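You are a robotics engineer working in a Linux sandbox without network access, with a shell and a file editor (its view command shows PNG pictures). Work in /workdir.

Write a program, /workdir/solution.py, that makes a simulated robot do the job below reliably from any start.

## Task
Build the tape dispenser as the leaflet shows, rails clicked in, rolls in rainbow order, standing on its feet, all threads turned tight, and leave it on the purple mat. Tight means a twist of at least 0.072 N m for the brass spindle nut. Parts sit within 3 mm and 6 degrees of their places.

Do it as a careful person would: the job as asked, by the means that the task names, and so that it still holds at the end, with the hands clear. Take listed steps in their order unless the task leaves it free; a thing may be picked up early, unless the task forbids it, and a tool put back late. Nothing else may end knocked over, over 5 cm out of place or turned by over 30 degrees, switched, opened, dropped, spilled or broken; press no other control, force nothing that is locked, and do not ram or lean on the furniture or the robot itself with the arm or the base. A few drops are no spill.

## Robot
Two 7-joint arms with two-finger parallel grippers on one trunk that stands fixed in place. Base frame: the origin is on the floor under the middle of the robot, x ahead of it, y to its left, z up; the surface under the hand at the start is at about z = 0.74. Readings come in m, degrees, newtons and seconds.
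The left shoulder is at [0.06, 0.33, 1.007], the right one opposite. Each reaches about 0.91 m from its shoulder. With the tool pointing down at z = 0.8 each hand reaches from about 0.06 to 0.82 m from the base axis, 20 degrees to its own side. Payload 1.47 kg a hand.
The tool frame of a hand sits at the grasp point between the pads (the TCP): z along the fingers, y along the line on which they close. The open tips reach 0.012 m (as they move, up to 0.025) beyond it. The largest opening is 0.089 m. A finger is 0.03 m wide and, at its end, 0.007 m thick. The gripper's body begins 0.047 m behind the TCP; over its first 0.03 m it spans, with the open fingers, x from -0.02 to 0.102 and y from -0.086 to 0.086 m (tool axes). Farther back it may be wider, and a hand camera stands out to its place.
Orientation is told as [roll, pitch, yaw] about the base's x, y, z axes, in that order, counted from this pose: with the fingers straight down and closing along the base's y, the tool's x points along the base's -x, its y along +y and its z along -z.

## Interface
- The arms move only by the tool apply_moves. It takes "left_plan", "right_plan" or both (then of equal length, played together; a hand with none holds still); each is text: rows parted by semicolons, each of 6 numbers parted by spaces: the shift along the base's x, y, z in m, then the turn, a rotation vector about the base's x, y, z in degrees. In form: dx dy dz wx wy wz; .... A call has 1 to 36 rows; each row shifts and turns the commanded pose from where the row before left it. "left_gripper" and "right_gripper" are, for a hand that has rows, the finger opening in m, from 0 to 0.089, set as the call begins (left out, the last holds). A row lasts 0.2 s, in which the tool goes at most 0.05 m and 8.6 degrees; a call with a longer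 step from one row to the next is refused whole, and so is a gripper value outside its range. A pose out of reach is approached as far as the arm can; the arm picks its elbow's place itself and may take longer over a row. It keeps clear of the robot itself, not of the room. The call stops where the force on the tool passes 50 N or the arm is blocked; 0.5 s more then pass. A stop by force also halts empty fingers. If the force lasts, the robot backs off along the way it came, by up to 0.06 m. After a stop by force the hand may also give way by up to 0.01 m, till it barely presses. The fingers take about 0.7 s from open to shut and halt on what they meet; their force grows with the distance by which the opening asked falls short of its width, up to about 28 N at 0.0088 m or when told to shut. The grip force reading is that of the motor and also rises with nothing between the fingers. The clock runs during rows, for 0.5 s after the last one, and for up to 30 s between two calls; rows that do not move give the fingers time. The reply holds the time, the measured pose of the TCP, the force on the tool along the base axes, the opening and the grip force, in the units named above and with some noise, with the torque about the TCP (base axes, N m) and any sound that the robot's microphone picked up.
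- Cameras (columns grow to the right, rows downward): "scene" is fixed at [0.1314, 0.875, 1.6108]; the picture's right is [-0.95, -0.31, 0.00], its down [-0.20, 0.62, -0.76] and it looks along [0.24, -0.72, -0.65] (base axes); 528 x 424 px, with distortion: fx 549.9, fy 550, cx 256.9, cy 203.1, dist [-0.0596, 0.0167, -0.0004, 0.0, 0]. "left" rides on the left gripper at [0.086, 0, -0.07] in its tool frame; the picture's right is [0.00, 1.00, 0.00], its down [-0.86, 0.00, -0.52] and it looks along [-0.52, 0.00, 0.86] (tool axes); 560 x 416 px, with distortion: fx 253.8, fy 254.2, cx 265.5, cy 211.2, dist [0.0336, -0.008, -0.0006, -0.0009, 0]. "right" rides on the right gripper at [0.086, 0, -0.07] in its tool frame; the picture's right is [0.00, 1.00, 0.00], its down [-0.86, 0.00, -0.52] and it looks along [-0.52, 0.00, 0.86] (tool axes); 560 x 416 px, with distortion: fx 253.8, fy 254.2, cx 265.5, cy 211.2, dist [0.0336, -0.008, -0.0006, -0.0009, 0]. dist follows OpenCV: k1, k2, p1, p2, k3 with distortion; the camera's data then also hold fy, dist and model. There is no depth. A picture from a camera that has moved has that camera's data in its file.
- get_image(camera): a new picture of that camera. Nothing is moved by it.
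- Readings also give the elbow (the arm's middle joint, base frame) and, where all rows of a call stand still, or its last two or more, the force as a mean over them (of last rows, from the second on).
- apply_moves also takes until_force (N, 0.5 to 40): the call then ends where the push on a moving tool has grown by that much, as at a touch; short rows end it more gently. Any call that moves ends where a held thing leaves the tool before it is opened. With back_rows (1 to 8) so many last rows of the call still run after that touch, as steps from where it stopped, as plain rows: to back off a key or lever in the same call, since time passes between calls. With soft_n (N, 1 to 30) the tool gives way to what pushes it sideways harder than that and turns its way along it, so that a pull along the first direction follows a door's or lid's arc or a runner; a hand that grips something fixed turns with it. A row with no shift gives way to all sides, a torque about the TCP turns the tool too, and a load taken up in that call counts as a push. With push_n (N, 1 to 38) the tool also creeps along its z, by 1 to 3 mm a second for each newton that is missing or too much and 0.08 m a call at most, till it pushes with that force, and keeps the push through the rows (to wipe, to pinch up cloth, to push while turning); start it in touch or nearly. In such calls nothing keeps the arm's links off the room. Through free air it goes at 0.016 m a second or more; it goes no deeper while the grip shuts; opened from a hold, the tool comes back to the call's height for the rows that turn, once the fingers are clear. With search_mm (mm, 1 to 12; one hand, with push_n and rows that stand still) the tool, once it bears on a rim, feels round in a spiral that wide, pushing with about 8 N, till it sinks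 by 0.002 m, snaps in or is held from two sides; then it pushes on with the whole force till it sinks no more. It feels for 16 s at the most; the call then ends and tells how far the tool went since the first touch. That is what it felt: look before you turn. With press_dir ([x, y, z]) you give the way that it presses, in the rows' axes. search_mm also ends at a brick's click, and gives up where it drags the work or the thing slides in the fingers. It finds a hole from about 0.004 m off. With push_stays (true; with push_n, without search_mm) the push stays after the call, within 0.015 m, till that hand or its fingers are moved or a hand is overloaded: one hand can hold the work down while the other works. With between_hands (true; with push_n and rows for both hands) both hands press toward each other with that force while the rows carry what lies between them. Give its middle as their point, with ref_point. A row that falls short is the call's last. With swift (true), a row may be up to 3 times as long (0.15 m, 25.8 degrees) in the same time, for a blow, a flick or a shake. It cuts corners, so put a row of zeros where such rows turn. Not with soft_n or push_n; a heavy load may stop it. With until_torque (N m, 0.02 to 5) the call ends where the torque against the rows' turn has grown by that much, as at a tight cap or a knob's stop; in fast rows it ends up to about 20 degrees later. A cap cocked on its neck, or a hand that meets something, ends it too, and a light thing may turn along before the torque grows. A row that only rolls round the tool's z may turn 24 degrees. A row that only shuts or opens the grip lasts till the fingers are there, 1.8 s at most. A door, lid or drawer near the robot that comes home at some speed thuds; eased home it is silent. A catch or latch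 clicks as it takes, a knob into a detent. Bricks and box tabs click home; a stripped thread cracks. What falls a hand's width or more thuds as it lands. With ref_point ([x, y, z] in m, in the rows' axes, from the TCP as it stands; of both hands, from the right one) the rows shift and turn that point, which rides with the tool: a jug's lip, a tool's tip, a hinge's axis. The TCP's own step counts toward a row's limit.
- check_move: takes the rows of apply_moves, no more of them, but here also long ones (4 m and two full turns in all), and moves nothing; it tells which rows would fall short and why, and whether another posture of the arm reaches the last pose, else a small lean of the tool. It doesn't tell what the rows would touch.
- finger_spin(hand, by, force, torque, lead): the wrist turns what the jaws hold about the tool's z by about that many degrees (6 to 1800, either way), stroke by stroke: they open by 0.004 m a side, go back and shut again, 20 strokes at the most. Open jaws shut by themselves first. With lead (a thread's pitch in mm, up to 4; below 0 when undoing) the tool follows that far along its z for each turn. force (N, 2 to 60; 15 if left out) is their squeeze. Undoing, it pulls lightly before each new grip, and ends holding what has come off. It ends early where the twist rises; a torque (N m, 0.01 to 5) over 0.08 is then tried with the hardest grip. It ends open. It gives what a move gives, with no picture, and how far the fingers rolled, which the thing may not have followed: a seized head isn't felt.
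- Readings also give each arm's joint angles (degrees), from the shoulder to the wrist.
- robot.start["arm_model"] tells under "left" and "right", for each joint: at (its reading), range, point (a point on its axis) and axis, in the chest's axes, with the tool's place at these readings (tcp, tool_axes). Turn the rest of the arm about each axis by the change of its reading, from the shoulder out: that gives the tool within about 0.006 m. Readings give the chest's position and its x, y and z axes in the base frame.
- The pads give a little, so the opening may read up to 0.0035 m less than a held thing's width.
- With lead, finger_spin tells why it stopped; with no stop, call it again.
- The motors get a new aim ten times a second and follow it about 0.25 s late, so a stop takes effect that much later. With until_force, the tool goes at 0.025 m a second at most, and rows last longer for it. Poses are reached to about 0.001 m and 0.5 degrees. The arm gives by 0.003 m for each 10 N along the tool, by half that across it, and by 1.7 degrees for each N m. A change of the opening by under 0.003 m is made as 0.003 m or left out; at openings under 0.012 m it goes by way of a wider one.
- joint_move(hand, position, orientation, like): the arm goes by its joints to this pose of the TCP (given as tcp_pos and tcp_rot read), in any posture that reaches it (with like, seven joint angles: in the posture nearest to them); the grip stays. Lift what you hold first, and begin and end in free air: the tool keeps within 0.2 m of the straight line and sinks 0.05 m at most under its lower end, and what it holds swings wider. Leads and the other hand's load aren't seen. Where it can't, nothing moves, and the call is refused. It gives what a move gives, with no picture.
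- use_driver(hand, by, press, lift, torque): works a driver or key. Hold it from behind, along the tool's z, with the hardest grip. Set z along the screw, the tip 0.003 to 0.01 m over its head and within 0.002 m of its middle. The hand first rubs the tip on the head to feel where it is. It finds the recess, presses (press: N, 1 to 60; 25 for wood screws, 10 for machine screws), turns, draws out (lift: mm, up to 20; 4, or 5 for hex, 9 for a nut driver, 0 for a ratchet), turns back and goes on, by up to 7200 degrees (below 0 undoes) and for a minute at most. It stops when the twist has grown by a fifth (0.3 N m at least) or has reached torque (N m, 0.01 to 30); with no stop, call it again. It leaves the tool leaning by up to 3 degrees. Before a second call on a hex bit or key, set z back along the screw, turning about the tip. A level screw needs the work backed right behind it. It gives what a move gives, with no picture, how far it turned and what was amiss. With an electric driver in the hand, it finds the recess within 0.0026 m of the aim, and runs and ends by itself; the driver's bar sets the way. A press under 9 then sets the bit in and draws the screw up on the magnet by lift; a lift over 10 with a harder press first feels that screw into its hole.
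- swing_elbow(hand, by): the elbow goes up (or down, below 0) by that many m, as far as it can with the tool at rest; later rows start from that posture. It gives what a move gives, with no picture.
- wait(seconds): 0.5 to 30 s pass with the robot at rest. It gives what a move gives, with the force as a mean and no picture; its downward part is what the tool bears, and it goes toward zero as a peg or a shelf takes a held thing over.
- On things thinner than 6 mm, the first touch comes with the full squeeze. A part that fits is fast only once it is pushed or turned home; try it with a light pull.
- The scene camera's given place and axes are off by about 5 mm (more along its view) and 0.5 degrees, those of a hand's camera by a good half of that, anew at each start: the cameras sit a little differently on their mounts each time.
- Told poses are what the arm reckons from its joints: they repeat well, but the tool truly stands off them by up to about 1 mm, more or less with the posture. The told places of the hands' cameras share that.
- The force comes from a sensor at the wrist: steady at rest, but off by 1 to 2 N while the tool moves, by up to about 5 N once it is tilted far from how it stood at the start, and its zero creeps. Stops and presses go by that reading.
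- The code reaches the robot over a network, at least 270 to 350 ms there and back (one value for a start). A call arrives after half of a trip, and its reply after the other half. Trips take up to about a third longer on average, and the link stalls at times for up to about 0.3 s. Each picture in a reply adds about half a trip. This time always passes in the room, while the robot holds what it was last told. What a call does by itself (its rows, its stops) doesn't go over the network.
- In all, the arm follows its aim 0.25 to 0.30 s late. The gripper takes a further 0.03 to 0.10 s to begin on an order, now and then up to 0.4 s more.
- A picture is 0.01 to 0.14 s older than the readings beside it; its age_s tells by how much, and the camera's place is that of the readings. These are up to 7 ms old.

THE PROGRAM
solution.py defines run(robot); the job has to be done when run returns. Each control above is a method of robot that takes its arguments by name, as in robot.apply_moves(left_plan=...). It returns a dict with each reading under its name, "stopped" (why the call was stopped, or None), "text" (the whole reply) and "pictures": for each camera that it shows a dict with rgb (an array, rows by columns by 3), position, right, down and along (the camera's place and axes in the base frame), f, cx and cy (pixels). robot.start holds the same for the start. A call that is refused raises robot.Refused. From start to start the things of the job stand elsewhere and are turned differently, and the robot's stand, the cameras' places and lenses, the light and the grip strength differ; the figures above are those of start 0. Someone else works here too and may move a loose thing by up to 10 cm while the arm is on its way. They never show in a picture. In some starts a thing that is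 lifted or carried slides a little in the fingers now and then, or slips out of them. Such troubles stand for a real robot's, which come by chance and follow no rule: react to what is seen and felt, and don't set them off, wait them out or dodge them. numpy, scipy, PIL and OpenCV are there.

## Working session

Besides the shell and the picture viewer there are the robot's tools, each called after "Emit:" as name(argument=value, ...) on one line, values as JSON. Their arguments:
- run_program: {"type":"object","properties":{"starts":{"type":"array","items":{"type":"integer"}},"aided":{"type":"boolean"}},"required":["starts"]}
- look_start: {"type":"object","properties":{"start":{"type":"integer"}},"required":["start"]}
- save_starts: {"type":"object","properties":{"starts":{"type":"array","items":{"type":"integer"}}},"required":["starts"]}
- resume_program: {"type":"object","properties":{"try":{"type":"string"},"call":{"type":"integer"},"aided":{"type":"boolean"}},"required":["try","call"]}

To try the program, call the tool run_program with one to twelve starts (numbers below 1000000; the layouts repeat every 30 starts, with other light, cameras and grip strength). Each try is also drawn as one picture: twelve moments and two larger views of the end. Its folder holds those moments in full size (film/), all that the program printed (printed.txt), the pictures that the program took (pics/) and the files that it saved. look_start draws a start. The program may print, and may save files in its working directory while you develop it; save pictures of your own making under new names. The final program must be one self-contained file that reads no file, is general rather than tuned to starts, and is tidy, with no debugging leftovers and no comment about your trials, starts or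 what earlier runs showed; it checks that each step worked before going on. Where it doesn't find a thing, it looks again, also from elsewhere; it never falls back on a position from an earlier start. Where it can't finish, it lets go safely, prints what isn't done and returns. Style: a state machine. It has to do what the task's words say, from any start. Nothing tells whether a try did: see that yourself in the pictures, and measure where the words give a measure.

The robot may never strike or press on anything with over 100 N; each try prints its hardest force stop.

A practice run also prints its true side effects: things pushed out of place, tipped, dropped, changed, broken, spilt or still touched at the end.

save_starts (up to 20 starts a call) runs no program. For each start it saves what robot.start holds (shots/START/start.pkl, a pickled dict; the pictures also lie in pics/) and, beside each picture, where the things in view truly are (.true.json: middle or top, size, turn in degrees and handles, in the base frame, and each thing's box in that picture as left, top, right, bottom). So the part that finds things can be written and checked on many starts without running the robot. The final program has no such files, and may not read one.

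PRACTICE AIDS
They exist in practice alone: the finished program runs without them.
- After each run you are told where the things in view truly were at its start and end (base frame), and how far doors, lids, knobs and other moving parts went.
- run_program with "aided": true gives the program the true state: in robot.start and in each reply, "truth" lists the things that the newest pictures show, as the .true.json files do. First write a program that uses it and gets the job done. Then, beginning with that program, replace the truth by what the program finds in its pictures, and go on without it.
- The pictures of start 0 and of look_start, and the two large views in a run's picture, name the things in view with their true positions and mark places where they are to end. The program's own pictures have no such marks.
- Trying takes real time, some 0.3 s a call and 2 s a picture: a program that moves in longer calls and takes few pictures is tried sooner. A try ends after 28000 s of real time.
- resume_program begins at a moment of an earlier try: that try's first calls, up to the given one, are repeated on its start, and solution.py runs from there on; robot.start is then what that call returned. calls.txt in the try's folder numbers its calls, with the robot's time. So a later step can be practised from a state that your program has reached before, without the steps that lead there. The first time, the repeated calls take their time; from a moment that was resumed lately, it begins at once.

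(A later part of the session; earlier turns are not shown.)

```bash
cd /workdir && cat src/f_*.py src/g_*.py
```

```text
# -------------------------------------------------------------------------------- parts


def pinch(point, R, width, beyond, ground=MAT_TOP):
    """The tool's pose that has the point between the fingers, their tips so far beyond it and off the ground."""
    pose = Pose(point - (tip_reach(width) - beyond) * R[:, 2], R)
    return pose.raised(max(0.0, ground + 0.002 - lowest(fingers(width)[0], pose)))


def spindle_merit(views, pose):
    """How well a spindle shows on a plate, which is all that tells the bare frame from the end plate."""
    return fit(views, SPINDLE, pose, spread(0.001), reaches=(2,)).merit(6)


class Part:
    """A thing of the kit. Its pose is None while it is held or lost; seat is where it belongs on the frame.

    A stray is a part that has been lost, and may have come to lie in any way.
    """

    width = 0.0                # how thick it is between the fingers
    play = 0.014               # how much wider than that the jaws open
    pivot = vec(0, 0, 0.008)   # where the fingers hold it
    sides = range(0, 360, 15)  # the turns about its axis with which the hand can hold it
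    skews = (0, -15, 15, -30, 30, -45, 45, 90)   # the angles between its axis and the fingers, the best first
    most_skew = 18             # the largest of them with which it can be fitted
    laid_tilt = 0              # how its axis is tilted when it is put down
    spins = range(0, 360, 10)  # the turns about its axis with which it fits its seat
    entry = SPINDLE_TOP        # the height on the frame at which it begins to mate
    hover = 0.018              # how high it is carried over the bare mat
    standoff = 0.015           # how far it is held aside to leave the view of its seat free
    slack = vec(0.0006, 0.0003, 0.0006, 0.3, 0.4, 0.5)   # how far it sits otherwise in the fingers than planned

    def __init__(self, name, shape, seat=None):
        self.name, self.shape, self.seat = name, shape, seat
        self.colour, self.points = shape[0].colour, cloud(shape)
        self.anchors = [shape[0].vertices.mean(0)]
        self.rests, self.tumbles = resting(shape), []
        self.pose = self.last_seen = None
        self.held = self.stray = False

    @property
    def lost(self):
        return self.pose is None and not self.held

    def lose(self, near=None):
        self.pose, self.last_seen = None, near or self.pose or self.last_seen
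        self.held, self.stray = False, bool(self.tumbles)

    def marks(self, pose):
        """The coloured pieces by which it is known at such a pose, and where a patch of them has its middle."""
        return self.shape, self.anchors

    def rate(self, views, guess, freedom):
        """Fit it about a guess. Gives how well its outline and its colour show there, up to 1, and the pose."""
        match = fit(views, self.shape, guess, freedom, pivot=self.anchors[0])
        return np.sqrt(match.merit(15) * self.fill(views, match.pose)), match.pose

    def fill(self, views, pose):
        """How well its colours fill what is in sight of it at a pose, from 0 to 1."""
        marks = self.marks(pose)[0]
        fills = [likeness(view, marks, pose)[0] / max(view.share(pose(self.points)), 0.4) for view in views]
        return np.clip(np.mean(fills), 0, 1)

    def is_unmistakable(self, views, pose):
        return True

    def axes(self):
        return self.pose.R

    def holds(self, skew):
        """The points that the fingers may take at this skew, and how far their tips go beyond them."""
        return [(self.pivot, 0.0055)]

    def grasps(self, skew):
        """The tool's poses that hold it at this skew, with the fingers pointing down or not far from it."""
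        ground = min(MAT_TOP, lowest(self.shape, self.pose))
        turns = [self.axes() @ tool_axes(side, skew) for side in self.sides]
        return [pinch(self.pose(point), R, self.width, beyond, ground)
                for R in turns if R[2, 2] < -0.57 and abs(R[2, 1]) < (0.1 if skew else 0.4)
                for point, beyond in self.holds(skew)]


class Round(Part):
    """A part that is the same all round its axis."""

    def __init__(self, name, shape, seat=None):
        super().__init__(name, shape, seat)
        self.width = round(2 * self.points[:, 0].max(), 3)

    def axes(self):
        """Its axes, turned about its own one so that y is level."""
        return turn(EZ * bearing(self.pose.axis + 1e-6 * EX)) @ turn(EY * self.pose.tilt)


class Roll(Round):
    def __init__(self, colour, seat=None):
        super().__init__(f"{colour} roll", ROLLS[colour], seat)
        if seat:
            self.tumbles = [resting(self.shape, EY * 30, 45), resting(self.shape, EY * 90, 20)]


class Nut(Round):
    """A cap nut. Its two ends are alike but for the hole."""

    skews = (0, -15, 15, -30, 30, 90, -60, -45, -135, -90, 180)

    def __init__(self):
        super().__init__("nut", NUT, Pose((0, 0, SPINDLE_SHOULDER + PLATE_THICK)))
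        self.tumbles = [resting(self.shape, EY * 90, 20, 180)]

    def rate(self, views, guess, freedom):
        merit, pose = super().rate(views, guess, freedom)
        flipped = pose @ Pose(EZ * NUT_HEIGHT, turn(EX * 180))
        votes = sum(self.hole_vote(view, pose) - self.hole_vote(view, flipped) for view in views)
        return merit, pose if votes + 0.1 * pose.axis @ (self.pose or pose).axis > 0 else flipped

    @staticmethod
    def hole_vote(view, pose):
        """Above 0 where the underside at this pose shows a hole, below 0 where it is plain, 0 where it does not show."""
        middle, face = (pose(ring(radius, 0)) for radius in (0.0015, 0.0065))
        facing = -pose.axis @ unit(view.camera.p - pose.p)
        if facing < 0.25 or view.share(face) < 0.8 or view.at(view.glare, view.project(face)).mean() > 0.3:
            return 0.0
        darkest, usual = (view.at(view.value, view.project(points)) for points in (middle, face))
        return facing if darkest.min() < 0.75 * np.median(usual) else -facing


class Rail(Round):
    play, pivot, skews, most_skew, laid_tilt = 0.018, vec(0, 0, 0.111), (0, -45, 90, -90), 55, 90
    entry, standoff, slack = PLATE_THICK, 0.0, vec(0.0007, 0.0003, 0.002, 0.3, 1, 0)

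    def __init__(self, name, hole):
        super().__init__(name, RAIL, Pose(hole + EZ * RAIL_SEAT))
        self.colour, self.tumbles = "steel", [resting(self.shape, EY * 90, 6)]

    def marks(self, pose):
        return (LYING_RAIL, self.anchors) if pose.tilt > 45 else (STANDING_RAIL, [EZ * 0.119])

    def rate(self, views, guess, freedom):
        """A lying rail has no outline to go by. Its dark tenon tells which end is which."""
        if guess.tilt < 45:
            return super().rate(views, guess, freedom)
        pose = climb(views, LYING_RAIL, guess, freedom, self.anchors[0])
        ends = [sum(view.share(pose(TENON + EZ * z), "dark") for view in views) for z in (0, RAIL_LENGTH - 0.008)]
        return self.fill(views, pose) * (ends[0] > ends[1] + 0.08), pose

    def holds(self, skew):
        if skew == 0:
            return [(self.pivot, 0.026)]
        return [(EZ * z, 0.004) for z in ((0.095, 0.08) if abs(skew) < self.most_skew else (0.063, 0.10, 0.025))]


class Plate(Part):
    width, play, sides, spins, standoff = HEAD_EDGE - FOOT_EDGE, 0.016, (0, 180), (0,), 0.045
    pivot = vec(0, (HEAD_EDGE + FOOT_EDGE) / 2, 0.0075)

    def __init__(self):
        super().__init__("end plate", PLATE, Pose((0, 0, SPINDLE_SHOULDER)))
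        self.rests = resting(self.shape, step=20)
        self.tumbles = [resting(self.shape, tilt, 20) for tilt in (EX * 20, EX * -20, EY * 12, EY * -12)]

    def is_unmistakable(self, views, pose):
        return spindle_merit(views, pose) < 0.45


class Block(Part):
    def __init__(self):
        super().__init__("rail block", BLOCK)
        self.rests = resting(self.shape, step=20, span=180)


class Frame(Part):
    """The frame with all that has been fitted to it."""

    width, play, pivot, skews, hover = 0.023, 0.022, vec(0, 0, 0.095), (0,), 0.008

    def __init__(self):
        super().__init__("frame", FRAME)
        self.rests = resting(self.shape, step=20)
        self.firm, self.loose, self.fitted = FRAME, [], []

    def rate(self, views, guess, freedom):
        """Lying rails mirror too much to go by. From the side, the arm's own errors show as height and tilt."""
        shape = [solid for solid in self.firm if solid.colour or guess.tilt < 45]
        around = placed([solid for solid in self.shape if solid not in shape], guess)
        if views[-1].tool.tilt < 150:
            freedom = freedom + spread(0.0, tilt=0.5, height=0.002)
        match = fit(views, shape, guess, freedom, around=around)
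        shift = (match.pose.p - guess.p) * (1, 1, 0)
        return match.merit(40), guess.turned(EZ * (match.pose.yaw - guess.yaw)).shifted(shift)

    def is_unmistakable(self, views, pose):
        return bool(self.loose) or spindle_merit(views, pose) > 0.65

    def attach(self, part):
        """Take a fitted part into the frame's shape. It may cover what the frame was lifted by."""
        solids = placed(part.shape, part.seat)
        self.fitted.append(part)
        self.shape = self.shape + solids
        self.points = np.vstack([self.points, part.seat(part.points)])
        if isinstance(part, Roll):
            self.loose = self.loose + solids
        else:
            self.firm = self.firm + solids
        if isinstance(part, Roll) and part.seat.p[2] > 0.065:
            self.width, self.pivot = 0.010, vec(0, 0, 0.126)
        elif isinstance(part, Plate):
            self.width, self.pivot = 0.006, vec(0, 0, 0.139)
            self.anchors.append(part.seat(part.anchors[0]))
        elif isinstance(part, Nut):
            self.width, self.pivot = part.width, part.seat(part.pivot)
            self.rests += resting(self.shape, EX * 90, 15)

    def ledges(self):
        """The heights on it at which a falling part may come to rest."""
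        stack = PLATE_THICK + ROLL_HEIGHT * sum(isinstance(part, Roll) for part in self.fitted)
        covered = any(isinstance(part, Plate) for part in self.fitted)
        return [SPINDLE_SHOULDER + PLATE_THICK] if covered else [stack, SPINDLE_SHOULDER]

    @staticmethod
    def rails_grasp(pose):
        """The grasp of both rails from the side that ends on top, with the camera below."""
        return pinch(pose((0, RAIL_HOLES[0][1], 0.086)), tool_axes(pose.yaw + 90, -67), RAILS_WIDTH, 0.0045)

    @staticmethod
    def tipping(pose):
        """The poses by which it is turned onto its feet on the spot, just above the mat."""
        poses = [pose.turned(pose.R[:, 0] * angle, pose((0, 0, 0.07))) for angle in np.linspace(0, 90, 19)]
        return [step.raised(MAT_TOP + 0.004 - step(FOOTPRINT)[:, 2].min()) for step in poses]
# ---------------------------------------------------------------------------- the table

LEAST_MERIT = 0.68
ELBOW_ROOM = 0.125


class Table:
    """What is known of the mat and of the things on it."""

    def __init__(self):
        self.frame, self.block, self.plate, self.nut, self.spare = Frame(), Block(), Plate(), Nut(), Roll("black")
        self.rails = [Rail(name, hole) for name, hole in zip(("first rail", "second rail"), RAIL_HOLES)]
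        self.rolls = [Roll(colour, Pose((0, 0, PLATE_THICK + i * ROLL_HEIGHT))) for i, colour in enumerate(RAINBOW)]
        self.to_fit = self.rails + self.rolls + [self.plate, self.nut]
        self.racked = dict(zip(self.rails, SOCKETS))
        self.mat = np.zeros((0, 2), np.float32)

    @property
    def parts(self):
        return [self.frame, self.block] + self.to_fit + [self.spare]

    @property
    def needed(self):
        """What has to be known for the next step."""
        return [self.frame] + [self.block if part in self.racked else part for part in self.to_fit[:1]]

    def attach(self, part):
        self.to_fit.remove(part)
        self.frame.attach(part)
        print(f"The {part.name} is on.")

    def at_seat(self, part):
        """Whether a part lies at its seat, or so near above it as the nut does on the end of its thread."""
        if not (part.seat and part.pose and self.frame.pose):
            return False
        off = (self.frame.pose @ part.seat).inverse() @ part.pose
        return norm(off.p[:2]) < 0.005 and abs(off.p[2]) < (0.012 if part is self.nut else 0.005) and off.tilt < 12

    def obstacles(self, *but):
        """Points on all known things but these, and on a wall that stands for what is behind the mat."""
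        clouds = [part.pose(part.points) for part in self.parts if part.pose and part not in but]
        y, z = np.mgrid[-0.7:0.5:0.015, MAT_TOP:1.02:0.015].reshape(2, -1)
        far = self.mat[:, 0].max() if len(self.mat) else 1.0
        return np.vstack(clouds + [np.c_[far + 0.02 + 0.35 * (z - MAT_TOP), y, z]])

    def note_mat(self, view):
        pixels = cv2.findNonZero(view.mat_area())
        if pixels is not None:
            corners = view.on_level(cv2.convexHull(pixels))[:, :2].astype(np.float32)
            self.mat = cv2.convexHull(np.vstack([self.mat, corners]))[:, 0]

    def inside_mat(self, point):
        """How far a point lies within the mat's edge."""
        return cv2.pointPolygonTest(self.mat, (float(point[0]), float(point[1])), True) if len(self.mat) else -1.0

    def beside_mat(self, point):
        """Whether a point lies about the mat's far edge or sides. At its near edge the table ends."""
        return self.inside_mat(point) < 0.03 and self.inside_mat(point - 0.06 * EX) > -0.05

    def free_places(self, wish, arms, *but):
        """Places on the mat, the best first: near a wish, in easy reach of the arms and with room around."""
        grid = np.mgrid[0.2:0.7:0.01, -0.45:0.35:0.01].reshape(2, -1).T
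        grid = np.array([(x, y, MAT_TOP) for x, y in grid if self.inside_mat((x, y)) > 0.06]).reshape(-1, 3)
        room = cKDTree(self.obstacles(*but)[:, :2]).query(grid[:, :2])[0]
        room = np.minimum(room, [self.inside_mat(point) + 0.03 for point in grid])
        strain = sum(np.maximum(np.abs(arm.distance(grid) - 0.47) - 0.11, 0) for arm in arms)
        order = np.argsort(norm(grid - wish) + 10 * strain + 20 * np.maximum(ELBOW_ROOM - room, 0))
        return grid[order[room[order] > 0.06]]

    def place(self, part, pose):
        """Note where a part is, and with it what stands in it or on it."""
        if part is self.block:
            before = part.pose or part.last_seen
            pose = pose.turned(EZ * 180) if before and abs(wrap(pose.yaw - before.yaw)) > 90 else pose
            for rail, socket in self.racked.items():
                rail.pose = pose @ Pose(socket)
        elif part is self.frame:
            for rider in filter(self.at_seat, self.to_fit):
                rider.pose = pose @ part.pose.inverse() @ rider.pose
        part.pose = pose

    def clear_view(self, view, part, level):
        """The view without the other things, as far as they rise above a level."""
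        others = [other for other in self.parts if other.pose and other is not part
                  and not (part is self.block and other in self.racked)]
        return view.without(sum((placed(other.shape, other.pose) for other in others), []), level)

    def rate(self, views, part, guess, freedom):
        """How well a part shows about a guess, and its pose there. Less will do for one that has not moved."""
        top = guess(part.points)[:, 2].max()
        merit, pose = part.rate([self.clear_view(view, part, top + 0.004) for view in views], guess, freedom)
        unmoved = guess is part.pose and norm(pose.p - guess.p) < 0.004
        return (merit - 0.06 * (freedom is ADRIFT) if merit > LEAST_MERIT - 0.1 * unmoved else 0.0), pose

    def candidates(self, view, part, height, allowed=None):
        """Poses in which a part may lie so high above the mat: within the mat, or else at the allowed places."""
        clear = self.clear_view(view, part, MAT_TOP + height + 0.02)
        patches = []
        for patch in blobs(clear.mask(part.colour) * clear.free * (1 if allowed else view.mat_area())):
            place = view.on_level(patch[0], MAT_TOP + height)[0]
            if angle_between(view.camera.p - place, EZ) < 50 and (not allowed or allowed(place)):
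                patches.append(patch)
        ways = [[rest.raised(height) for rest in rests] for rests in [part.rests] + part.tumbles * part.stray]
        return sum((search(clear, *part.marks(rests[0]), rests, patches) for rests in ways), [])

    def guesses(self, view, part):
        """Poses in which a part may be, each with the freedom for its fit."""
        poses = self.candidates(view, part, 0.0)
        if not part.stray:
            return [(pose, ON_MAT) for pose in poses]
        poses += self.candidates(view, part, 0.0, self.beside_mat)
        frame, perches = self.frame.pose, []
        if part.seat and frame and norm((part.last_seen.p - frame.p)[:2]) < 0.12:
            for height in self.frame.ledges():
                poses += self.candidates(view, part, height, lambda place: norm((place - frame.p)[:2]) < 0.06)
            perches += [frame @ part.seat.raised(z) for z in np.arange(0, part.entry - part.seat.p[2], 0.007)]
        if part in self.rails and self.block.pose:
            perches += [self.block.pose @ Pose(socket) for socket in SOCKETS]
        return list(itertools.product(poses, (ON_MAT, ADRIFT))) + [(pose, PERCHED) for pose in perches]

    def look_alikes(self, part):
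        return [other for other in self.parts if other.pose and other is not part and other.colour == part.colour]

    def is_it(self, views, part, pose):
        """Whether what looks like a part is no other one."""
        gaps = [norm(other.pose(other.anchors[0]) - pose(part.anchors[0])) for other in self.look_alikes(part)]
        return min(gaps, default=1.0) > 0.01 and part.is_unmistakable(views, pose)

    def spot(self, views, part):
        """Look for a part all over the last view. Gives the merits and poses of what may be it."""
        rated = [self.rate(views, part, *guess) for guess in self.guesses(views[-1], part)]
        return [(merit, pose) for merit, pose in rated if merit and self.is_it(views, part, pose)]

    def settle(self, part, rated):
        """Take the best of these merits and poses for a part's place. Tells whether any would do."""
        merit, pose = max(rated, key=lambda entry: entry[0], default=(0.0, None))
        if merit:
            self.place(part, pose)
        return merit > 0

    def follow(self, views, part):
        """Measure a part, or find it where it has gone. It counts as lost if neither works."""
        part = self.block if part in self.racked else part
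        views = views if part.stray else views[-1:]
        rated = [self.rate(views, part, part.pose, ADRIFT if part.stray else ON_MAT)]
        if part.stray or not rated[0][0]:
            rated += self.spot(views, part)
        if not self.settle(part, rated):
            part.lose()
            raise Setback(f"the {part.name} is not where it was")

    def refresh(self, view, *but):
        """Notice where the bare mat shows in place of a thing, and look for all that are lost."""
        for part in self.parts:
            if part not in self.racked and part not in but:
                if part.pose and view.share(part.pose(part.points), "mat") > 0.85:
                    part.lose()
                if part.lost:
                    self.settle(part, self.spot([view], part))
```

```bash
cd /workdir && cat src/h_*.py
```

```text
# ------------------------------------------------------------------------ the two hands

TRAVEL_GAP = 0.015
EMPTY_HEIGHT = MAT_TOP + 0.155
APPROACH = 0.035
SLID = vec(0.003, 0.0003, 0.003, 0.3, 6, 1)
SLIDES = ((0, 0), (-10, 0), (10, 0), (0, 0.008), (0, 0.016))


def overhead(grasp):
    """The pose, at the height of an empty hand's travel, from which the hand comes down to a grasp."""
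    pose = grasp.backed(APPROACH)
    return pose.raised(max(0.0, EMPTY_HEIGHT + 0.002 - lowest(gripper(0.02), pose)))


class Hands:
    """Moving about, looking, taking and putting down."""

    def __init__(self, robot, table):
        self.link, self.table = Link(robot), table
        self.left, self.right = self.arms = [Arm(self.link, hand) for hand in ("left", "right")]

    def other(self, arm):
        return self.left if arm is self.right else self.right

    def obstacles(self, arm):
        other, points = self.other(arm), self.table.obstacles()
        return np.vstack([points, other.pose(cloud(other.solids(), 0.01))]) if other.bracing else points

    def route(self, arm, goal, opening=None):
        """Go to the goal: with an empty hand high up, with a load no higher than it takes."""
        solids, obstacles = arm.solids(opening or 0.0), self.obstacles(arm)
        step, floor = (0.025, MAT_TOP + arm.load.hover) if arm.load else (0.035, EMPTY_HEIGHT)
        line, heights = arm.line(goal, step), []
        for pose in line:
            lift = floor - lowest(solids, pose)
            if not arm.load or pose in (line[0], line[-1]):
                lift = max(lift, 0.0)
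            while clearance(solids, pose.raised(lift), obstacles) < TRAVEL_GAP:
                lift += 0.005
            heights.append(pose.p[2] + lift)
        apart = np.abs(np.arange(len(line))[:, None] - np.arange(len(line)))
        heights = (np.array(heights) - step * np.maximum(apart - 1, 0)).max(1)
        path = [pose.raised(height - pose.p[2]) for pose, height in zip(line, heights)]
        stopped = arm.go(*path, goal, step=1.42 * step, opening=opening, still=2)
        if not stopped and 0.0025 < norm(arm.pose.p - goal.p) < 0.02:
            arm.target = arm.pose
            stopped = arm.go(goal)
        if stopped or norm(arm.pose.p - goal.p) > 0.004:
            arm.target = arm.pose
            raise Setback(f"the {arm.hand} hand did not get through")

    def parked(self, arm):
        return norm(arm.pose.p - arm.rest.p) < 0.02

    def park(self, arm):
        if not self.parked(arm):
            self.route(arm, arm.rest)
            if arm.twisted and not arm.load:
                with contextlib.suppress(Setback):
                    arm.jump(arm.rest)

    def travel(self, arm, goal, opening=None):
        """Go to the goal once the other hand has made way."""
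        if not self.other(arm).bracing:
            self.park(self.other(arm))
        self.route(arm, goal, opening)

    def withdraw(self, arm):
        """Let go of what is not the load, and back out of the work."""
        arm.target, arm.bracing = arm.pose, False
        if not arm.load:
            if arm.reading("grip_force") > 5 and arm.width > 0.002:
                arm.set_jaws(min(arm.width + 0.012, FULL_OPEN))
            if lowest(arm.solids(), arm.pose) < EMPTY_HEIGHT - 0.01:
                arm.go(arm.target.backed(0.06), step=0.015)
                if not arm.reaches(overhead(arm.target)):
                    arm.go(Pose(arm.target.p, tool_axes(side_of(arm.target.R))).raised(0.03))

    def unblocked(self, arm, view):
        """The view without the hand's load and without the other hand."""
        other, hidden = self.other(arm), placed(arm.load.shape, arm.held) if arm.load else []
        return view.without(hidden + (placed(other.solids(), other.pose) if other.bracing else []))

    def look(self, arm):
        return self.unblocked(arm, arm.look())

    def easiest(self, arm, poses, side, solids):
        """The pose that is in reach, keeps clear of things and has the camera up and near that side, or None."""
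        obstacles, rated = self.obstacles(arm), []
        for pose in poses:
            gap = min(clearance(solids, near, obstacles) for near in (pose, pose.backed(APPROACH)))
            if gap > 0.001 and lowest(BODY, pose) > MAT_TOP + 0.005:
                awkward = abs(arm.side(pose) - side) + 300 * abs(pose.R[2, 1]) - 100 * pose.R[2, 0]
                rated.append((awkward - 10000 * min(gap, 0.01), pose))
        rated.sort(key=lambda entry: entry[0])
        return next((pose for _, pose in rated if arm.reaches(pose, overhead(pose))), None)

    def best_grasp(self, part, sides):
        """The best arm and grasp, or None. sides tells the arms, the best first, and their cameras' best sides."""
        for skew, (arm, side) in itertools.product(part.skews, sides):
            grasp = self.easiest(arm, part.grasps(skew), side, gripper(part.width + part.play))
            if grasp:
                return arm, grasp
        return None

    def choose_grasp(self, part, sides):
        choice = self.best_grasp(part, sides)
        if not choice:
            part.lose()
            raise Setback(f"there is no way to take hold of the {part.name}")
        return choice

    def reach_for(self, arm, part, grasp):
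        """Bring the open hand before a part, looking from high and from low until the grasp holds good."""
        views, low = [], False
        for _ in range(8):
            if low:
                arm.go(overhead(grasp), grasp.backed(APPROACH), step=0.045, still=2)
            else:
                self.travel(arm, overhead(grasp), part.width + part.play)
            views.append(self.look(arm))
            self.table.follow(views[-3:], part)
            self.table.refresh(views[-1], part)
            planned, grasp = grasp, self.choose_grasp(part, [(arm, arm.side(grasp))])[1]
            kept = norm(grasp.p - planned.p) < 0.008 and norm(rotvec_of(grasp.R @ planned.R.T)) < 20
            if kept and arm.target.p[2] - grasp.p[2] < 0.1:
                return grasp
            low = kept
        raise Setback(f"the {part.name} does not keep still")

    def close_on(self, arm, grasp, width, name):
        """Feel the last of the way to a grasp, and shut the fingers on something of that width."""
        arm.go(grasp.backed(APPROACH), still=0)
        if arm.feel(grasp, 8, step=0.005) and norm(arm.pose.p - grasp.p) > 0.004:
            raise Setback(f"the fingers met something at the {name}")
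        arm.set_jaws(0.0)
        if abs(arm.width - width) > 0.003:
            raise Setback(f"the {name} is not between the fingers")

    def take(self, arm, part, grasp):
        grasp = self.reach_for(arm, part, grasp)
        self.table.racked.pop(part, None)
        part.lose()
        self.close_on(arm, grasp, part.width, part.name)
        grip = Pose(arm.pose.p, grasp.R).inverse() @ part.last_seen
        arm.seize(part, grip.shifted(-EY * grip(part.pivot)[1]))
        arm.go(arm.target.raised(0.01), step=0.005, still=0)

    def gauge(self, arm, view):
        """Measure how the load sits in the fingers: as it was taken, unless it has clearly slid."""
        part, guess, closing = arm.load, view.tool @ arm.grip, view.tool.R[:, 1]
        options = dict(axes=np.c_[np.cross(closing, guess.axis), closing, guess.axis], pivot=part.pivot)
        best = fit([view], part.shape, guess, part.slack, **options)
        starts = [guess.turned(closing * angle, guess(part.pivot)).raised(-drop) for angle, drop in SLIDES]
        slid = max((fit([view], part.shape, start, SLID, reaches=(14, 8, 5, 3, 2, 1.5), **options) for start in starts),
                   key=lambda match: match.merit(20))
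        if slid.merit(20) > best.merit(20) + 0.08:
            best = slid
        if best.merit(20) < 0.55:
            raise Setback(f"the {part.name} cannot be made out in the fingers")
        arm.grip = view.tool.inverse() @ best.pose

    def put_down(self, arm, goal=None):
        """Carry the load over the goal, if one is given, feel for the mat and let go."""
        if goal:
            self.travel(arm, goal.raised(MAT_TOP + arm.load.hover - lowest(arm.solids(), goal)))
        arm.feel(arm.target.raised(MAT_TOP - 0.005 - lowest(arm.solids(), arm.target)), 4)
        arm.release(arm.load.play)
        self.withdraw(arm)

    def tune_camera(self, arm):
        """Refine where the camera sits on the hand from two opposite views of the frame."""
        frame, views = self.table.frame, []
        for side in (-90, 90):
            self.travel(arm, arm.facing(frame.pose((0, 0, 0.185)), side), FULL_OPEN)
            views.append(self.look(arm))
            self.table.follow(views, frame)
        match, pose = calibrate([view.without(placed(frame.loose, frame.pose)) for view in views], frame.firm, frame.pose)
        if match.merit(200) < 0.7:
            raise Setback(f"the {arm.hand} camera's pictures of the frame do not agree")
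        arm.mount, arm.tuned = match.pose, True
        self.table.place(frame, Pose((*pose.p[:2], MAT_TOP), pose.R))
```

```bash
cd /workdir && cat src/i_*.py
```

```text
# -------------------------------------------------------------------- the state machine

# From where to look, as an offset and the camera's side: over the mat, and around where a thing was lost.
OVER_MAT = ((0, 0.2, 0), (0, -0.2, 0), (0, 0, 0), (0.1, 0.2, 60), (0.1, -0.2, -60), (-0.1, 0.25, -60), (-0.1, -0.25, 60),
            (0, 0.38, 0), (0, -0.38, 0))
AROUND = ((0, 0, 0), (0, 0.1, 70), (0, -0.1, -70), (0.12, 0, 0), (-0.12, 0, 0))
# Where else to feel for a seat, in mm: across the fingers, which is less sure, and along their closing line.
NEAR_MISSES = ((0, 0), (1.5, 0), (-1.5, 0), (0, 1.5), (0, -1.5), (3, 0), (-3, 0))
NUT_TORQUE = 0.125
STROKE = 270
MOST_VISITS = 15


class State(enum.Enum):
    (WAKE, SURVEY, MOVE_FRAME, FETCH, SET_DOWN, FIT, CONFIRM, BRACE, TIGHTEN, STAND, INSPECT, RECOVER, GIVE_UP,
     END) = range(14)


class Builder:
    """Each state is a method of the same name. It gives the next state, or None for whatever is next to do."""

    def __init__(self, robot):
        self.table = Table()
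        self.hands = Hands(robot, self.table)
        self.link, self.frame = self.hands.link, self.table.frame
        self.left, self.right = self.hands.arms
        self.approved, self.chance = None, np.random.default_rng(0)

    def run(self, state=State.WAKE):
        visits = collections.Counter()
        while state is not State.END:
            try:
                state = getattr(self, state.name.lower())() or self.next_state()
            except Setback as setback:
                print(f"Setback: {setback}.")
                state = State.RECOVER
            visits[state, len(self.table.to_fit)] += 1
            if visits[state, len(self.table.to_fit)] > MOST_VISITS:
                state = State.GIVE_UP

    @property
    def carrier(self):
        return next((arm for arm in self.hands.arms if arm.load), None)

    def next_state(self):
        """The first thing that is still to do."""
        table, part = self.table, next(iter(self.table.to_fit), None)
        if any(thing.lost for thing in table.needed):
            return State.SURVEY
        if self.carrier:
            return State.MOVE_FRAME if self.frame.held else State.FIT if self.seating(self.carrier) else State.SET_DOWN
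        if self.frame.pose.tilt > 45:
            return State.INSPECT
        if part in table.rolls + [table.plate] and table.at_seat(part):
            return State.CONFIRM
        if self.left.bracing:
            return State.STAND if not part else State.TIGHTEN if table.at_seat(part) else State.FETCH
        if not self.well_placed():
            return State.MOVE_FRAME
        return State.BRACE if not part or (part is table.nut and self.nut_is_handy()) else State.FETCH

    # Looking around

    def wake(self):
        for arm in self.hands.arms:
            view = arm.view(self.link.robot.start["pictures"][arm.hand])
            arm.mount = calibrate([view])[0].pose
            self.table.note_mat(view)
        for arm in self.hands.arms:
            arm.jump(arm.rest.raised(0.03))
            arm.go(arm.rest)

    def lookouts(self):
        """Poses from which to search: around where a needed thing was lost, then all over the mat."""
        area = self.table.mat if len(self.table.mat) else np.array([arm.rest.p[:2] + (0.15, 0) for arm in self.hands.arms])
        low, high = area.min(0), area.max(0)
        rounds = [(part.last_seen(part.anchors[0])[:2], AROUND) for part in self.table.needed if part.lost and part.last_seen]
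        for centre, offsets in rounds + [((low + high) / 2, OVER_MAT)]:
            for dx, dy, side in offsets:
                camera = vec(*np.clip(centre + (dx, dy) + self.chance.uniform(-0.02, 0.02, 2), low, high), 1.02)
                yield Pose(camera - 0.06 * turn(EZ * side) @ EX, tool_axes(side, 17))

    def survey(self):
        table = self.table
        wanted = [part for part in table.parts if part in table.needed or not part.last_seen]
        for lookout in self.lookouts():
            arms = [arm for arm in self.hands.arms if not arm.bracing and arm.reaches(lookout)]
            if arms:
                arm = min(arms, key=lambda arm: arm.distance(lookout.p) + 0.1 * self.hands.parked(arm) - bool(arm.load))
                with contextlib.suppress(Setback):
                    self.hands.travel(arm, lookout, None if arm.load else FULL_OPEN)
                view = self.hands.look(arm)
                table.note_mat(view)
                table.refresh(view)
                if not any(part.lost for part in wanted):
                    return
        for part in table.needed:
            if part.lost:
                for other in set(table.look_alikes(part)) - set(table.racked):
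                    other.lose()
                raise Setback(f"the {part.name} is nowhere to be seen")

    # Where the frame stands

    def workable(self, pose, margin):
        """Whether both hands can build on a frame that stands so, and the left one can tip it."""
        table, grasp, path = self.table, self.frame.rails_grasp(pose), self.frame.tipping(pose)
        obstacles = table.obstacles(self.frame, *table.to_fit)
        tools = [grasp.backed(0.08), grasp.backed(0.04), grasp] + [step @ pose.inverse() @ grasp for step in path[6::6]]
        return (0.28 < self.right.distance(pose.p) < 0.65 - margin and self.left.distance(pose.p) < 0.64 - margin
                and min(table.inside_mat(point) for point in path[-1](FOOTPRINT)) > 0.015 + margin
                and min(clearance(ENVELOPE, step, obstacles) for step in path[::6]) > 0.012 + margin
                and min(clearance(gripper(FULL_OPEN), tool, obstacles) for tool in tools) > 0.01 + margin
                and self.left.reaches(*tools))

    def well_placed(self):
        """Whether the frame stands at a workable place, or has only been nudged from one."""
        pose, before = self.frame.pose, self.approved
        if before and norm(pose.p - before.p) < 0.008 and abs(wrap(pose.yaw - before.yaw)) < 5:
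            return True
        self.approved = pose if self.workable(pose, 0.0) else None
        return self.approved is not None

    def work_place(self):
        """A workable place for the frame near where it is."""
        for point in self.table.free_places((self.frame.pose or self.frame.last_seen).p, self.hands.arms, self.frame)[:300]:
            for off in (20, 5, 35):
                place = Pose(point, turn(EZ * (self.left.kinematics.heading(Pose(point)) + off)))
                if self.workable(place, 0.012):
                    return place
        raise Setback("there is no free place for the frame")

    def move_frame(self):
        frame, place = self.frame, self.work_place()
        if not frame.held:
            arms = sorted(self.hands.arms, key=lambda arm: arm.distance(frame.pose.p) - 0.1 * (arm is self.right))
            arm, grasp = self.hands.choose_grasp(frame, [(arm, wrap(frame.pose.yaw - place.yaw) / 2) for arm in arms])
            self.hands.take(arm, frame, grasp)
        self.hands.put_down(self.carrier, place @ self.carrier.grip.inverse())
        self.approved = place

    # Bringing a part to the frame

    def fetch(self):
        part = self.table.to_fit[0]
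        arms = sorted((arm for arm in self.hands.arms if not arm.bracing), key=lambda arm: 0.04 * self.hands.parked(arm)
                      + max(arm.distance(part.pose.p), arm.distance(self.frame.pose.p)))
        sides = [(arm, self.fitting_side(arm, part)) for arm in arms]
        crowded = norm((part.pose(part.points) - self.frame.pose.p)[:, :2]).min() < ELBOW_ROOM - 0.01
        if crowded and not self.left.bracing and not self.hands.best_grasp(part, sides):
            return State.MOVE_FRAME
        arm, grasp = self.hands.choose_grasp(part, sides)
        if arm.tuned:
            self.hands.take(arm, part, grasp)
        else:
            self.hands.tune_camera(arm)

    def fitting_side(self, arm, part):
        """The side of its heading on which the arm best has its camera to fit a part."""
        off = self.frame.pose.yaw - arm.kinematics.heading(self.frame.pose)
        if part is self.table.nut:
            return STROKE / 2
        return wrap(off + bearing(part.seat.p)) if part in self.table.rails else wrap(off, 180)

    def seating(self, arm):
        """The load's pose at its seat, in the frame's own frame; None if it cannot be fitted as it is held."""
        part, pose = arm.load, self.frame.pose
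        if abs(arm.skew) > part.most_skew or (part is self.table.nut and not self.left.bracing):
            return None
        point = vec(*part.seat.p[:2], max(part.seat.p[2], min(part.entry, 0.08)))
        tools = [pose @ Pose(point, turn(EZ * spin)) @ arm.grip.inverse() for spin in part.spins]
        tool = self.hands.easiest(arm, tools, self.fitting_side(arm, part), gripper(part.width + 0.008))
        return tool and Pose(part.seat.p, pose.R.T @ tool.R @ arm.grip.R)

    def set_down(self):
        """Put the load on a free place, as nearly as it goes in the way in which it is best taken."""
        arm = self.carrier
        part, solids = arm.load, arm.solids(arm.width + arm.load.play)
        wish = self.frame.pose((0, -0.17, 0)) if part is self.table.nut and self.frame.pose else arm.held.p
        lean = np.clip(arm.skew - np.copysign(part.laid_tilt, arm.skew), -20, 45)
        for point in self.table.free_places(wish, self.hands.arms)[:100:4]:
            tools = [arm.facing(point, side, lean) for side in (-90, 90)]
            tools = [tool.shifted(point - (tool @ arm.grip)(part.anchors[0])) for tool in tools]
            tools = [tool.raised(MAT_TOP - lowest(solids, tool)) for tool in tools]
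            goal = self.hands.easiest(arm, tools, arm.side(arm.target), solids)
            if goal:
                return self.hands.put_down(arm, goal)
        raise Setback(f"there is no free place for the {part.name}")

    # Fitting the parts

    def fit(self):
        """Hold the load over its seat, measure it and the frame, and put it on."""
        arm, frame = self.carrier, self.frame
        part, seat, planned = arm.load, self.seating(arm), frame.pose

        def over(height):
            return frame.pose @ seat.raised(height - seat.p[2]) @ arm.grip.inverse()

        hover = over(part.entry + 0.016)
        self.hands.travel(arm, hover.shifted(-part.standoff * turn(EZ * side_of(hover.R)) @ EX))
        view = arm.look()
        self.hands.gauge(arm, view)
        self.table.follow([self.hands.unblocked(arm, view)], frame)
        if norm(over(part.entry + 0.016).p - hover.p) < 0.01 and abs(wrap(frame.pose.yaw - planned.yaw)) < 10:
            arm.go(over(part.entry + 0.016), over(part.entry + 0.008), step=0.02, still=0)
            {Rail: self.fit_rail, Roll: self.fit_roll, Plate: self.fit_plate, Nut: self.fit_nut}[type(part)](arm, part, over)

    def insert(self, arm, over, start, goal, within, force, step):
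        """Feel the load down from one height toward another until it gets below a third."""
        for miss in NEAR_MISSES:
            offset = turn(EZ * side_of(arm.target.R)) @ vec(*miss, 0) / 1000
            arm.aim(over(start).shifted(offset), arm.grip.p)
            arm.feel(over(goal).shifted(offset), force, step)
            if arm.held.p[2] - MAT_TOP < within:
                return
            arm.go(over(start).shifted(offset), step=0.005, still=0)
        raise Setback(f"the {arm.load.name} does not go on")

    def press(self, arm, travel):
        """Press down step by step until something snaps. The fingers may sink by so much at most."""
        touch = arm.target
        for depth in np.arange(0.006, 0.03, 0.002):
            arm.go(touch.raised(-depth), step=0.002)
            sunk = touch.p[2] - arm.pose.p[2]
            if "snap" in self.link.sounds or sunk > travel or arm.reading("wrist_force")[2] > 38:
                break
        arm.go(touch.raised(-sunk), step=0.004, still=0)

    def fit_rail(self, arm, rail, over):
        """Push it home by its shaft or, where the fingers slide on that, by its upper shoulder."""
        self.link.sounds = ""
        self.insert(arm, over, rail.entry + 0.003, RAIL_SEAT - 0.001, 0.009, 8, 0.0015)
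        self.press(arm, 0.004)
        arm.release(0.008)
        if "snap" not in self.link.sounds and abs(arm.skew) < 10:
            arm.go(Pose((*arm.target.p[:2], MAT_TOP + SPINDLE_SHOULDER + 0.003 + tip_reach(0.008)), arm.target.R))
            arm.set_jaws(0.0)
            self.press(arm, 0.007)
            arm.set_jaws(0.02)
        if "snap" not in self.link.sounds:
            raise Setback(f"the {rail.name} has not clicked in")
        self.table.attach(rail)

    def fit_roll(self, arm, roll, over):
        deepest = SPINDLE_TOP - 0.043 - (over(0).p[2] - MAT_TOP)
        self.insert(arm, over, SPINDLE_TOP - 0.015, max(roll.seat.p[2] + 0.001, deepest), 0.112, 5, 0.004)
        arm.release(0.008)
        roll.pose = self.frame.pose @ roll.seat

    def fit_plate(self, arm, plate, over):
        self.insert(arm, over, SPINDLE_TOP - 0.006, SPINDLE_SHOULDER - 0.003, 0.124, 5, 0.0015)
        arm.release(plate.play)
        plate.pose = self.frame.pose @ plate.seat

    def confirm(self):
        """See from above that the part lies on its seat."""
        table, frame, part = self.table, self.frame, self.table.to_fit[0]
        arm = min(self.hands.arms, key=lambda arm: norm(arm.pose.p - frame.pose.p))
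        self.hands.travel(arm, Pose(frame.pose((0, 0, 0.195)), tool_axes(side_of(arm.target.R))))
        views = [self.hands.look(arm)]
        if not (table.settle(part, [table.rate(views, part, frame.pose @ part.seat, PERCHED)]) and table.at_seat(part)):
            part.lose()
            raise Setback(f"the {part.name} is not on its seat")
        table.attach(part)
        table.follow(views, frame)

    # The nut

    def nut_is_handy(self):
        """Whether the nut is on the spindle, or stands where the right hand gets it while the left one braces."""
        nut = self.table.nut
        off = self.frame.pose.inverse()(nut.pose.p)
        beside = off[1] < -0.05 and norm(off[:2]) > 0.12 and self.right.distance(nut.pose.p) < 0.66
        return self.table.at_seat(nut) or (beside and nut.pose.tilt < 15)

    def brace(self):
        """Hold the frame by both rails, so that it does not turn with the nut."""
        arm, frame = self.left, self.frame
        for distance in (0.08, APPROACH):
            planned = frame.rails_grasp(frame.pose)
            if distance > APPROACH:
                self.hands.travel(arm, planned.backed(distance), FULL_OPEN)
            else:
                arm.go(planned.backed(0.08), planned.backed(distance), step=0.02, still=2)
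            self.table.follow([self.hands.look(arm)], frame)
            if norm(frame.rails_grasp(frame.pose).p - planned.p) > 0.008 or not self.well_placed():
                raise Setback("the frame is not where it was")
        self.hands.close_on(arm, frame.rails_grasp(frame.pose), RAILS_WIDTH, "pair of rails")
        arm.bracing = True

    def fit_nut(self, arm, nut, over):
        self.insert(arm, over, SPINDLE_TOP + 0.003, SPINDLE_TOP - 0.007, SPINDLE_TOP - 0.0015, 3, 0.001)
        arm.screw(arm.side(arm.target) + STROKE / 2, 8, 0.0015, arm.held.p)
        if not arm.feel(arm.target.raised(0.006), 4, step=0.001):
            raise Setback("the nut has not caught the thread")
        arm.release(0.01)
        nut.pose = nut.last_seen

    def regrip(self, arm, nut):
        """Turn the open hand back, and take the nut anew."""
        def grasp():
            return Pose(self.frame.pose(nut.seat.p + EZ * (0.003 + tip_reach(nut.width))), tool_axes(side_of(arm.target.R)))

        if norm(arm.target.p - grasp().p) > 0.015:
            self.hands.travel(arm, arm.facing(overhead(grasp()).p, STROKE / 2), nut.width + 0.01)
            self.table.follow([self.hands.look(arm)], self.frame)
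        arm.go(grasp(), step=0.01, opening=nut.width + 0.01, still=3)
        arm.screw(arm.side(arm.target) - STROKE / 2, 23.5)
        arm.set_jaws(0.0)
        if abs(arm.width - nut.width) > 0.003:
            nut.lose()
            raise Setback("the nut is not between the fingers")

    def tighten(self):
        arm, nut = self.right, self.table.nut
        for _ in range(12):
            self.regrip(arm, nut)
            idle = arm.reading("torque")[2]
            if arm.screw(STROKE, 5, NUT_PITCH * STROKE / 360, until_torque=0.06) and self.twist(arm, idle):
                self.table.attach(nut)
                return self.hands.withdraw(arm)
            if abs(self.left.width - RAILS_WIDTH) > 0.004:
                raise Setback("the rails have slipped out of the left hand")
        raise Setback("the nut does not get tight")

    def twist(self, arm, idle):
        """Turn on by degrees. Tells whether the nut bears the wanted torque in two readings at rest."""
        before = 0.0
        for _ in range(20):
            arm.play([arm.target.turned(-EZ)] * 4)
            torque = arm.reading("torque")[2] - idle
            if torque >= NUT_TORQUE and before >= NUT_TORQUE - 0.03:
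                return True
            before = torque
        return False

    # Onto its feet

    def stand(self):
        arm, frame = self.left, self.frame
        self.hands.park(self.right)
        path, arm.bracing = frame.tipping(frame.pose), False
        arm.seize(frame, arm.pose.inverse() @ frame.pose)
        arm.go(*[step @ arm.grip.inverse() for step in path], step=0.02)
        self.hands.put_down(arm)

    def inspect(self):
        """The dispenser has been seen on its feet. See that these are on the mat, and clear the hands."""
        for arm in self.hands.arms:
            self.hands.park(arm)
        if min(self.table.inside_mat(point) for point in self.frame.pose(FOOTPRINT)) > 0:
            print("Done: the dispenser stands on its feet on the mat.")
        else:
            print("Not done: the dispenser is built and on its feet, but not wholly on the mat.")
        return State.END

    # When something goes wrong

    def recover(self):
        self.hands.withdraw(self.right)
        if not (self.left.bracing and self.right.load and self.frame.pose):
            self.hands.withdraw(self.left)
        for arm in self.hands.arms:
            if arm.twisted and not (arm.load or arm.bracing):
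                self.hands.park(arm)

    def give_up(self):
        """Let go of everything on the mat, clear the hands and tell what is missing."""
        steps = [lambda: self.carrier and self.set_down(), lambda: self.carrier and self.hands.put_down(self.carrier)]
        steps += [functools.partial(step, arm) for step in (self.hands.withdraw, self.hands.park) for arm in (self.right, self.left)]
        for step in steps:
            with contextlib.suppress(Setback):
                step()
        missing = [f"fit the {part.name}" for part in self.table.to_fit] + ["see the dispenser stand on its feet"]
        print(f"Not done: {', '.join(missing)}.")
        return State.END


def run(robot):
    Builder(robot).run()
```

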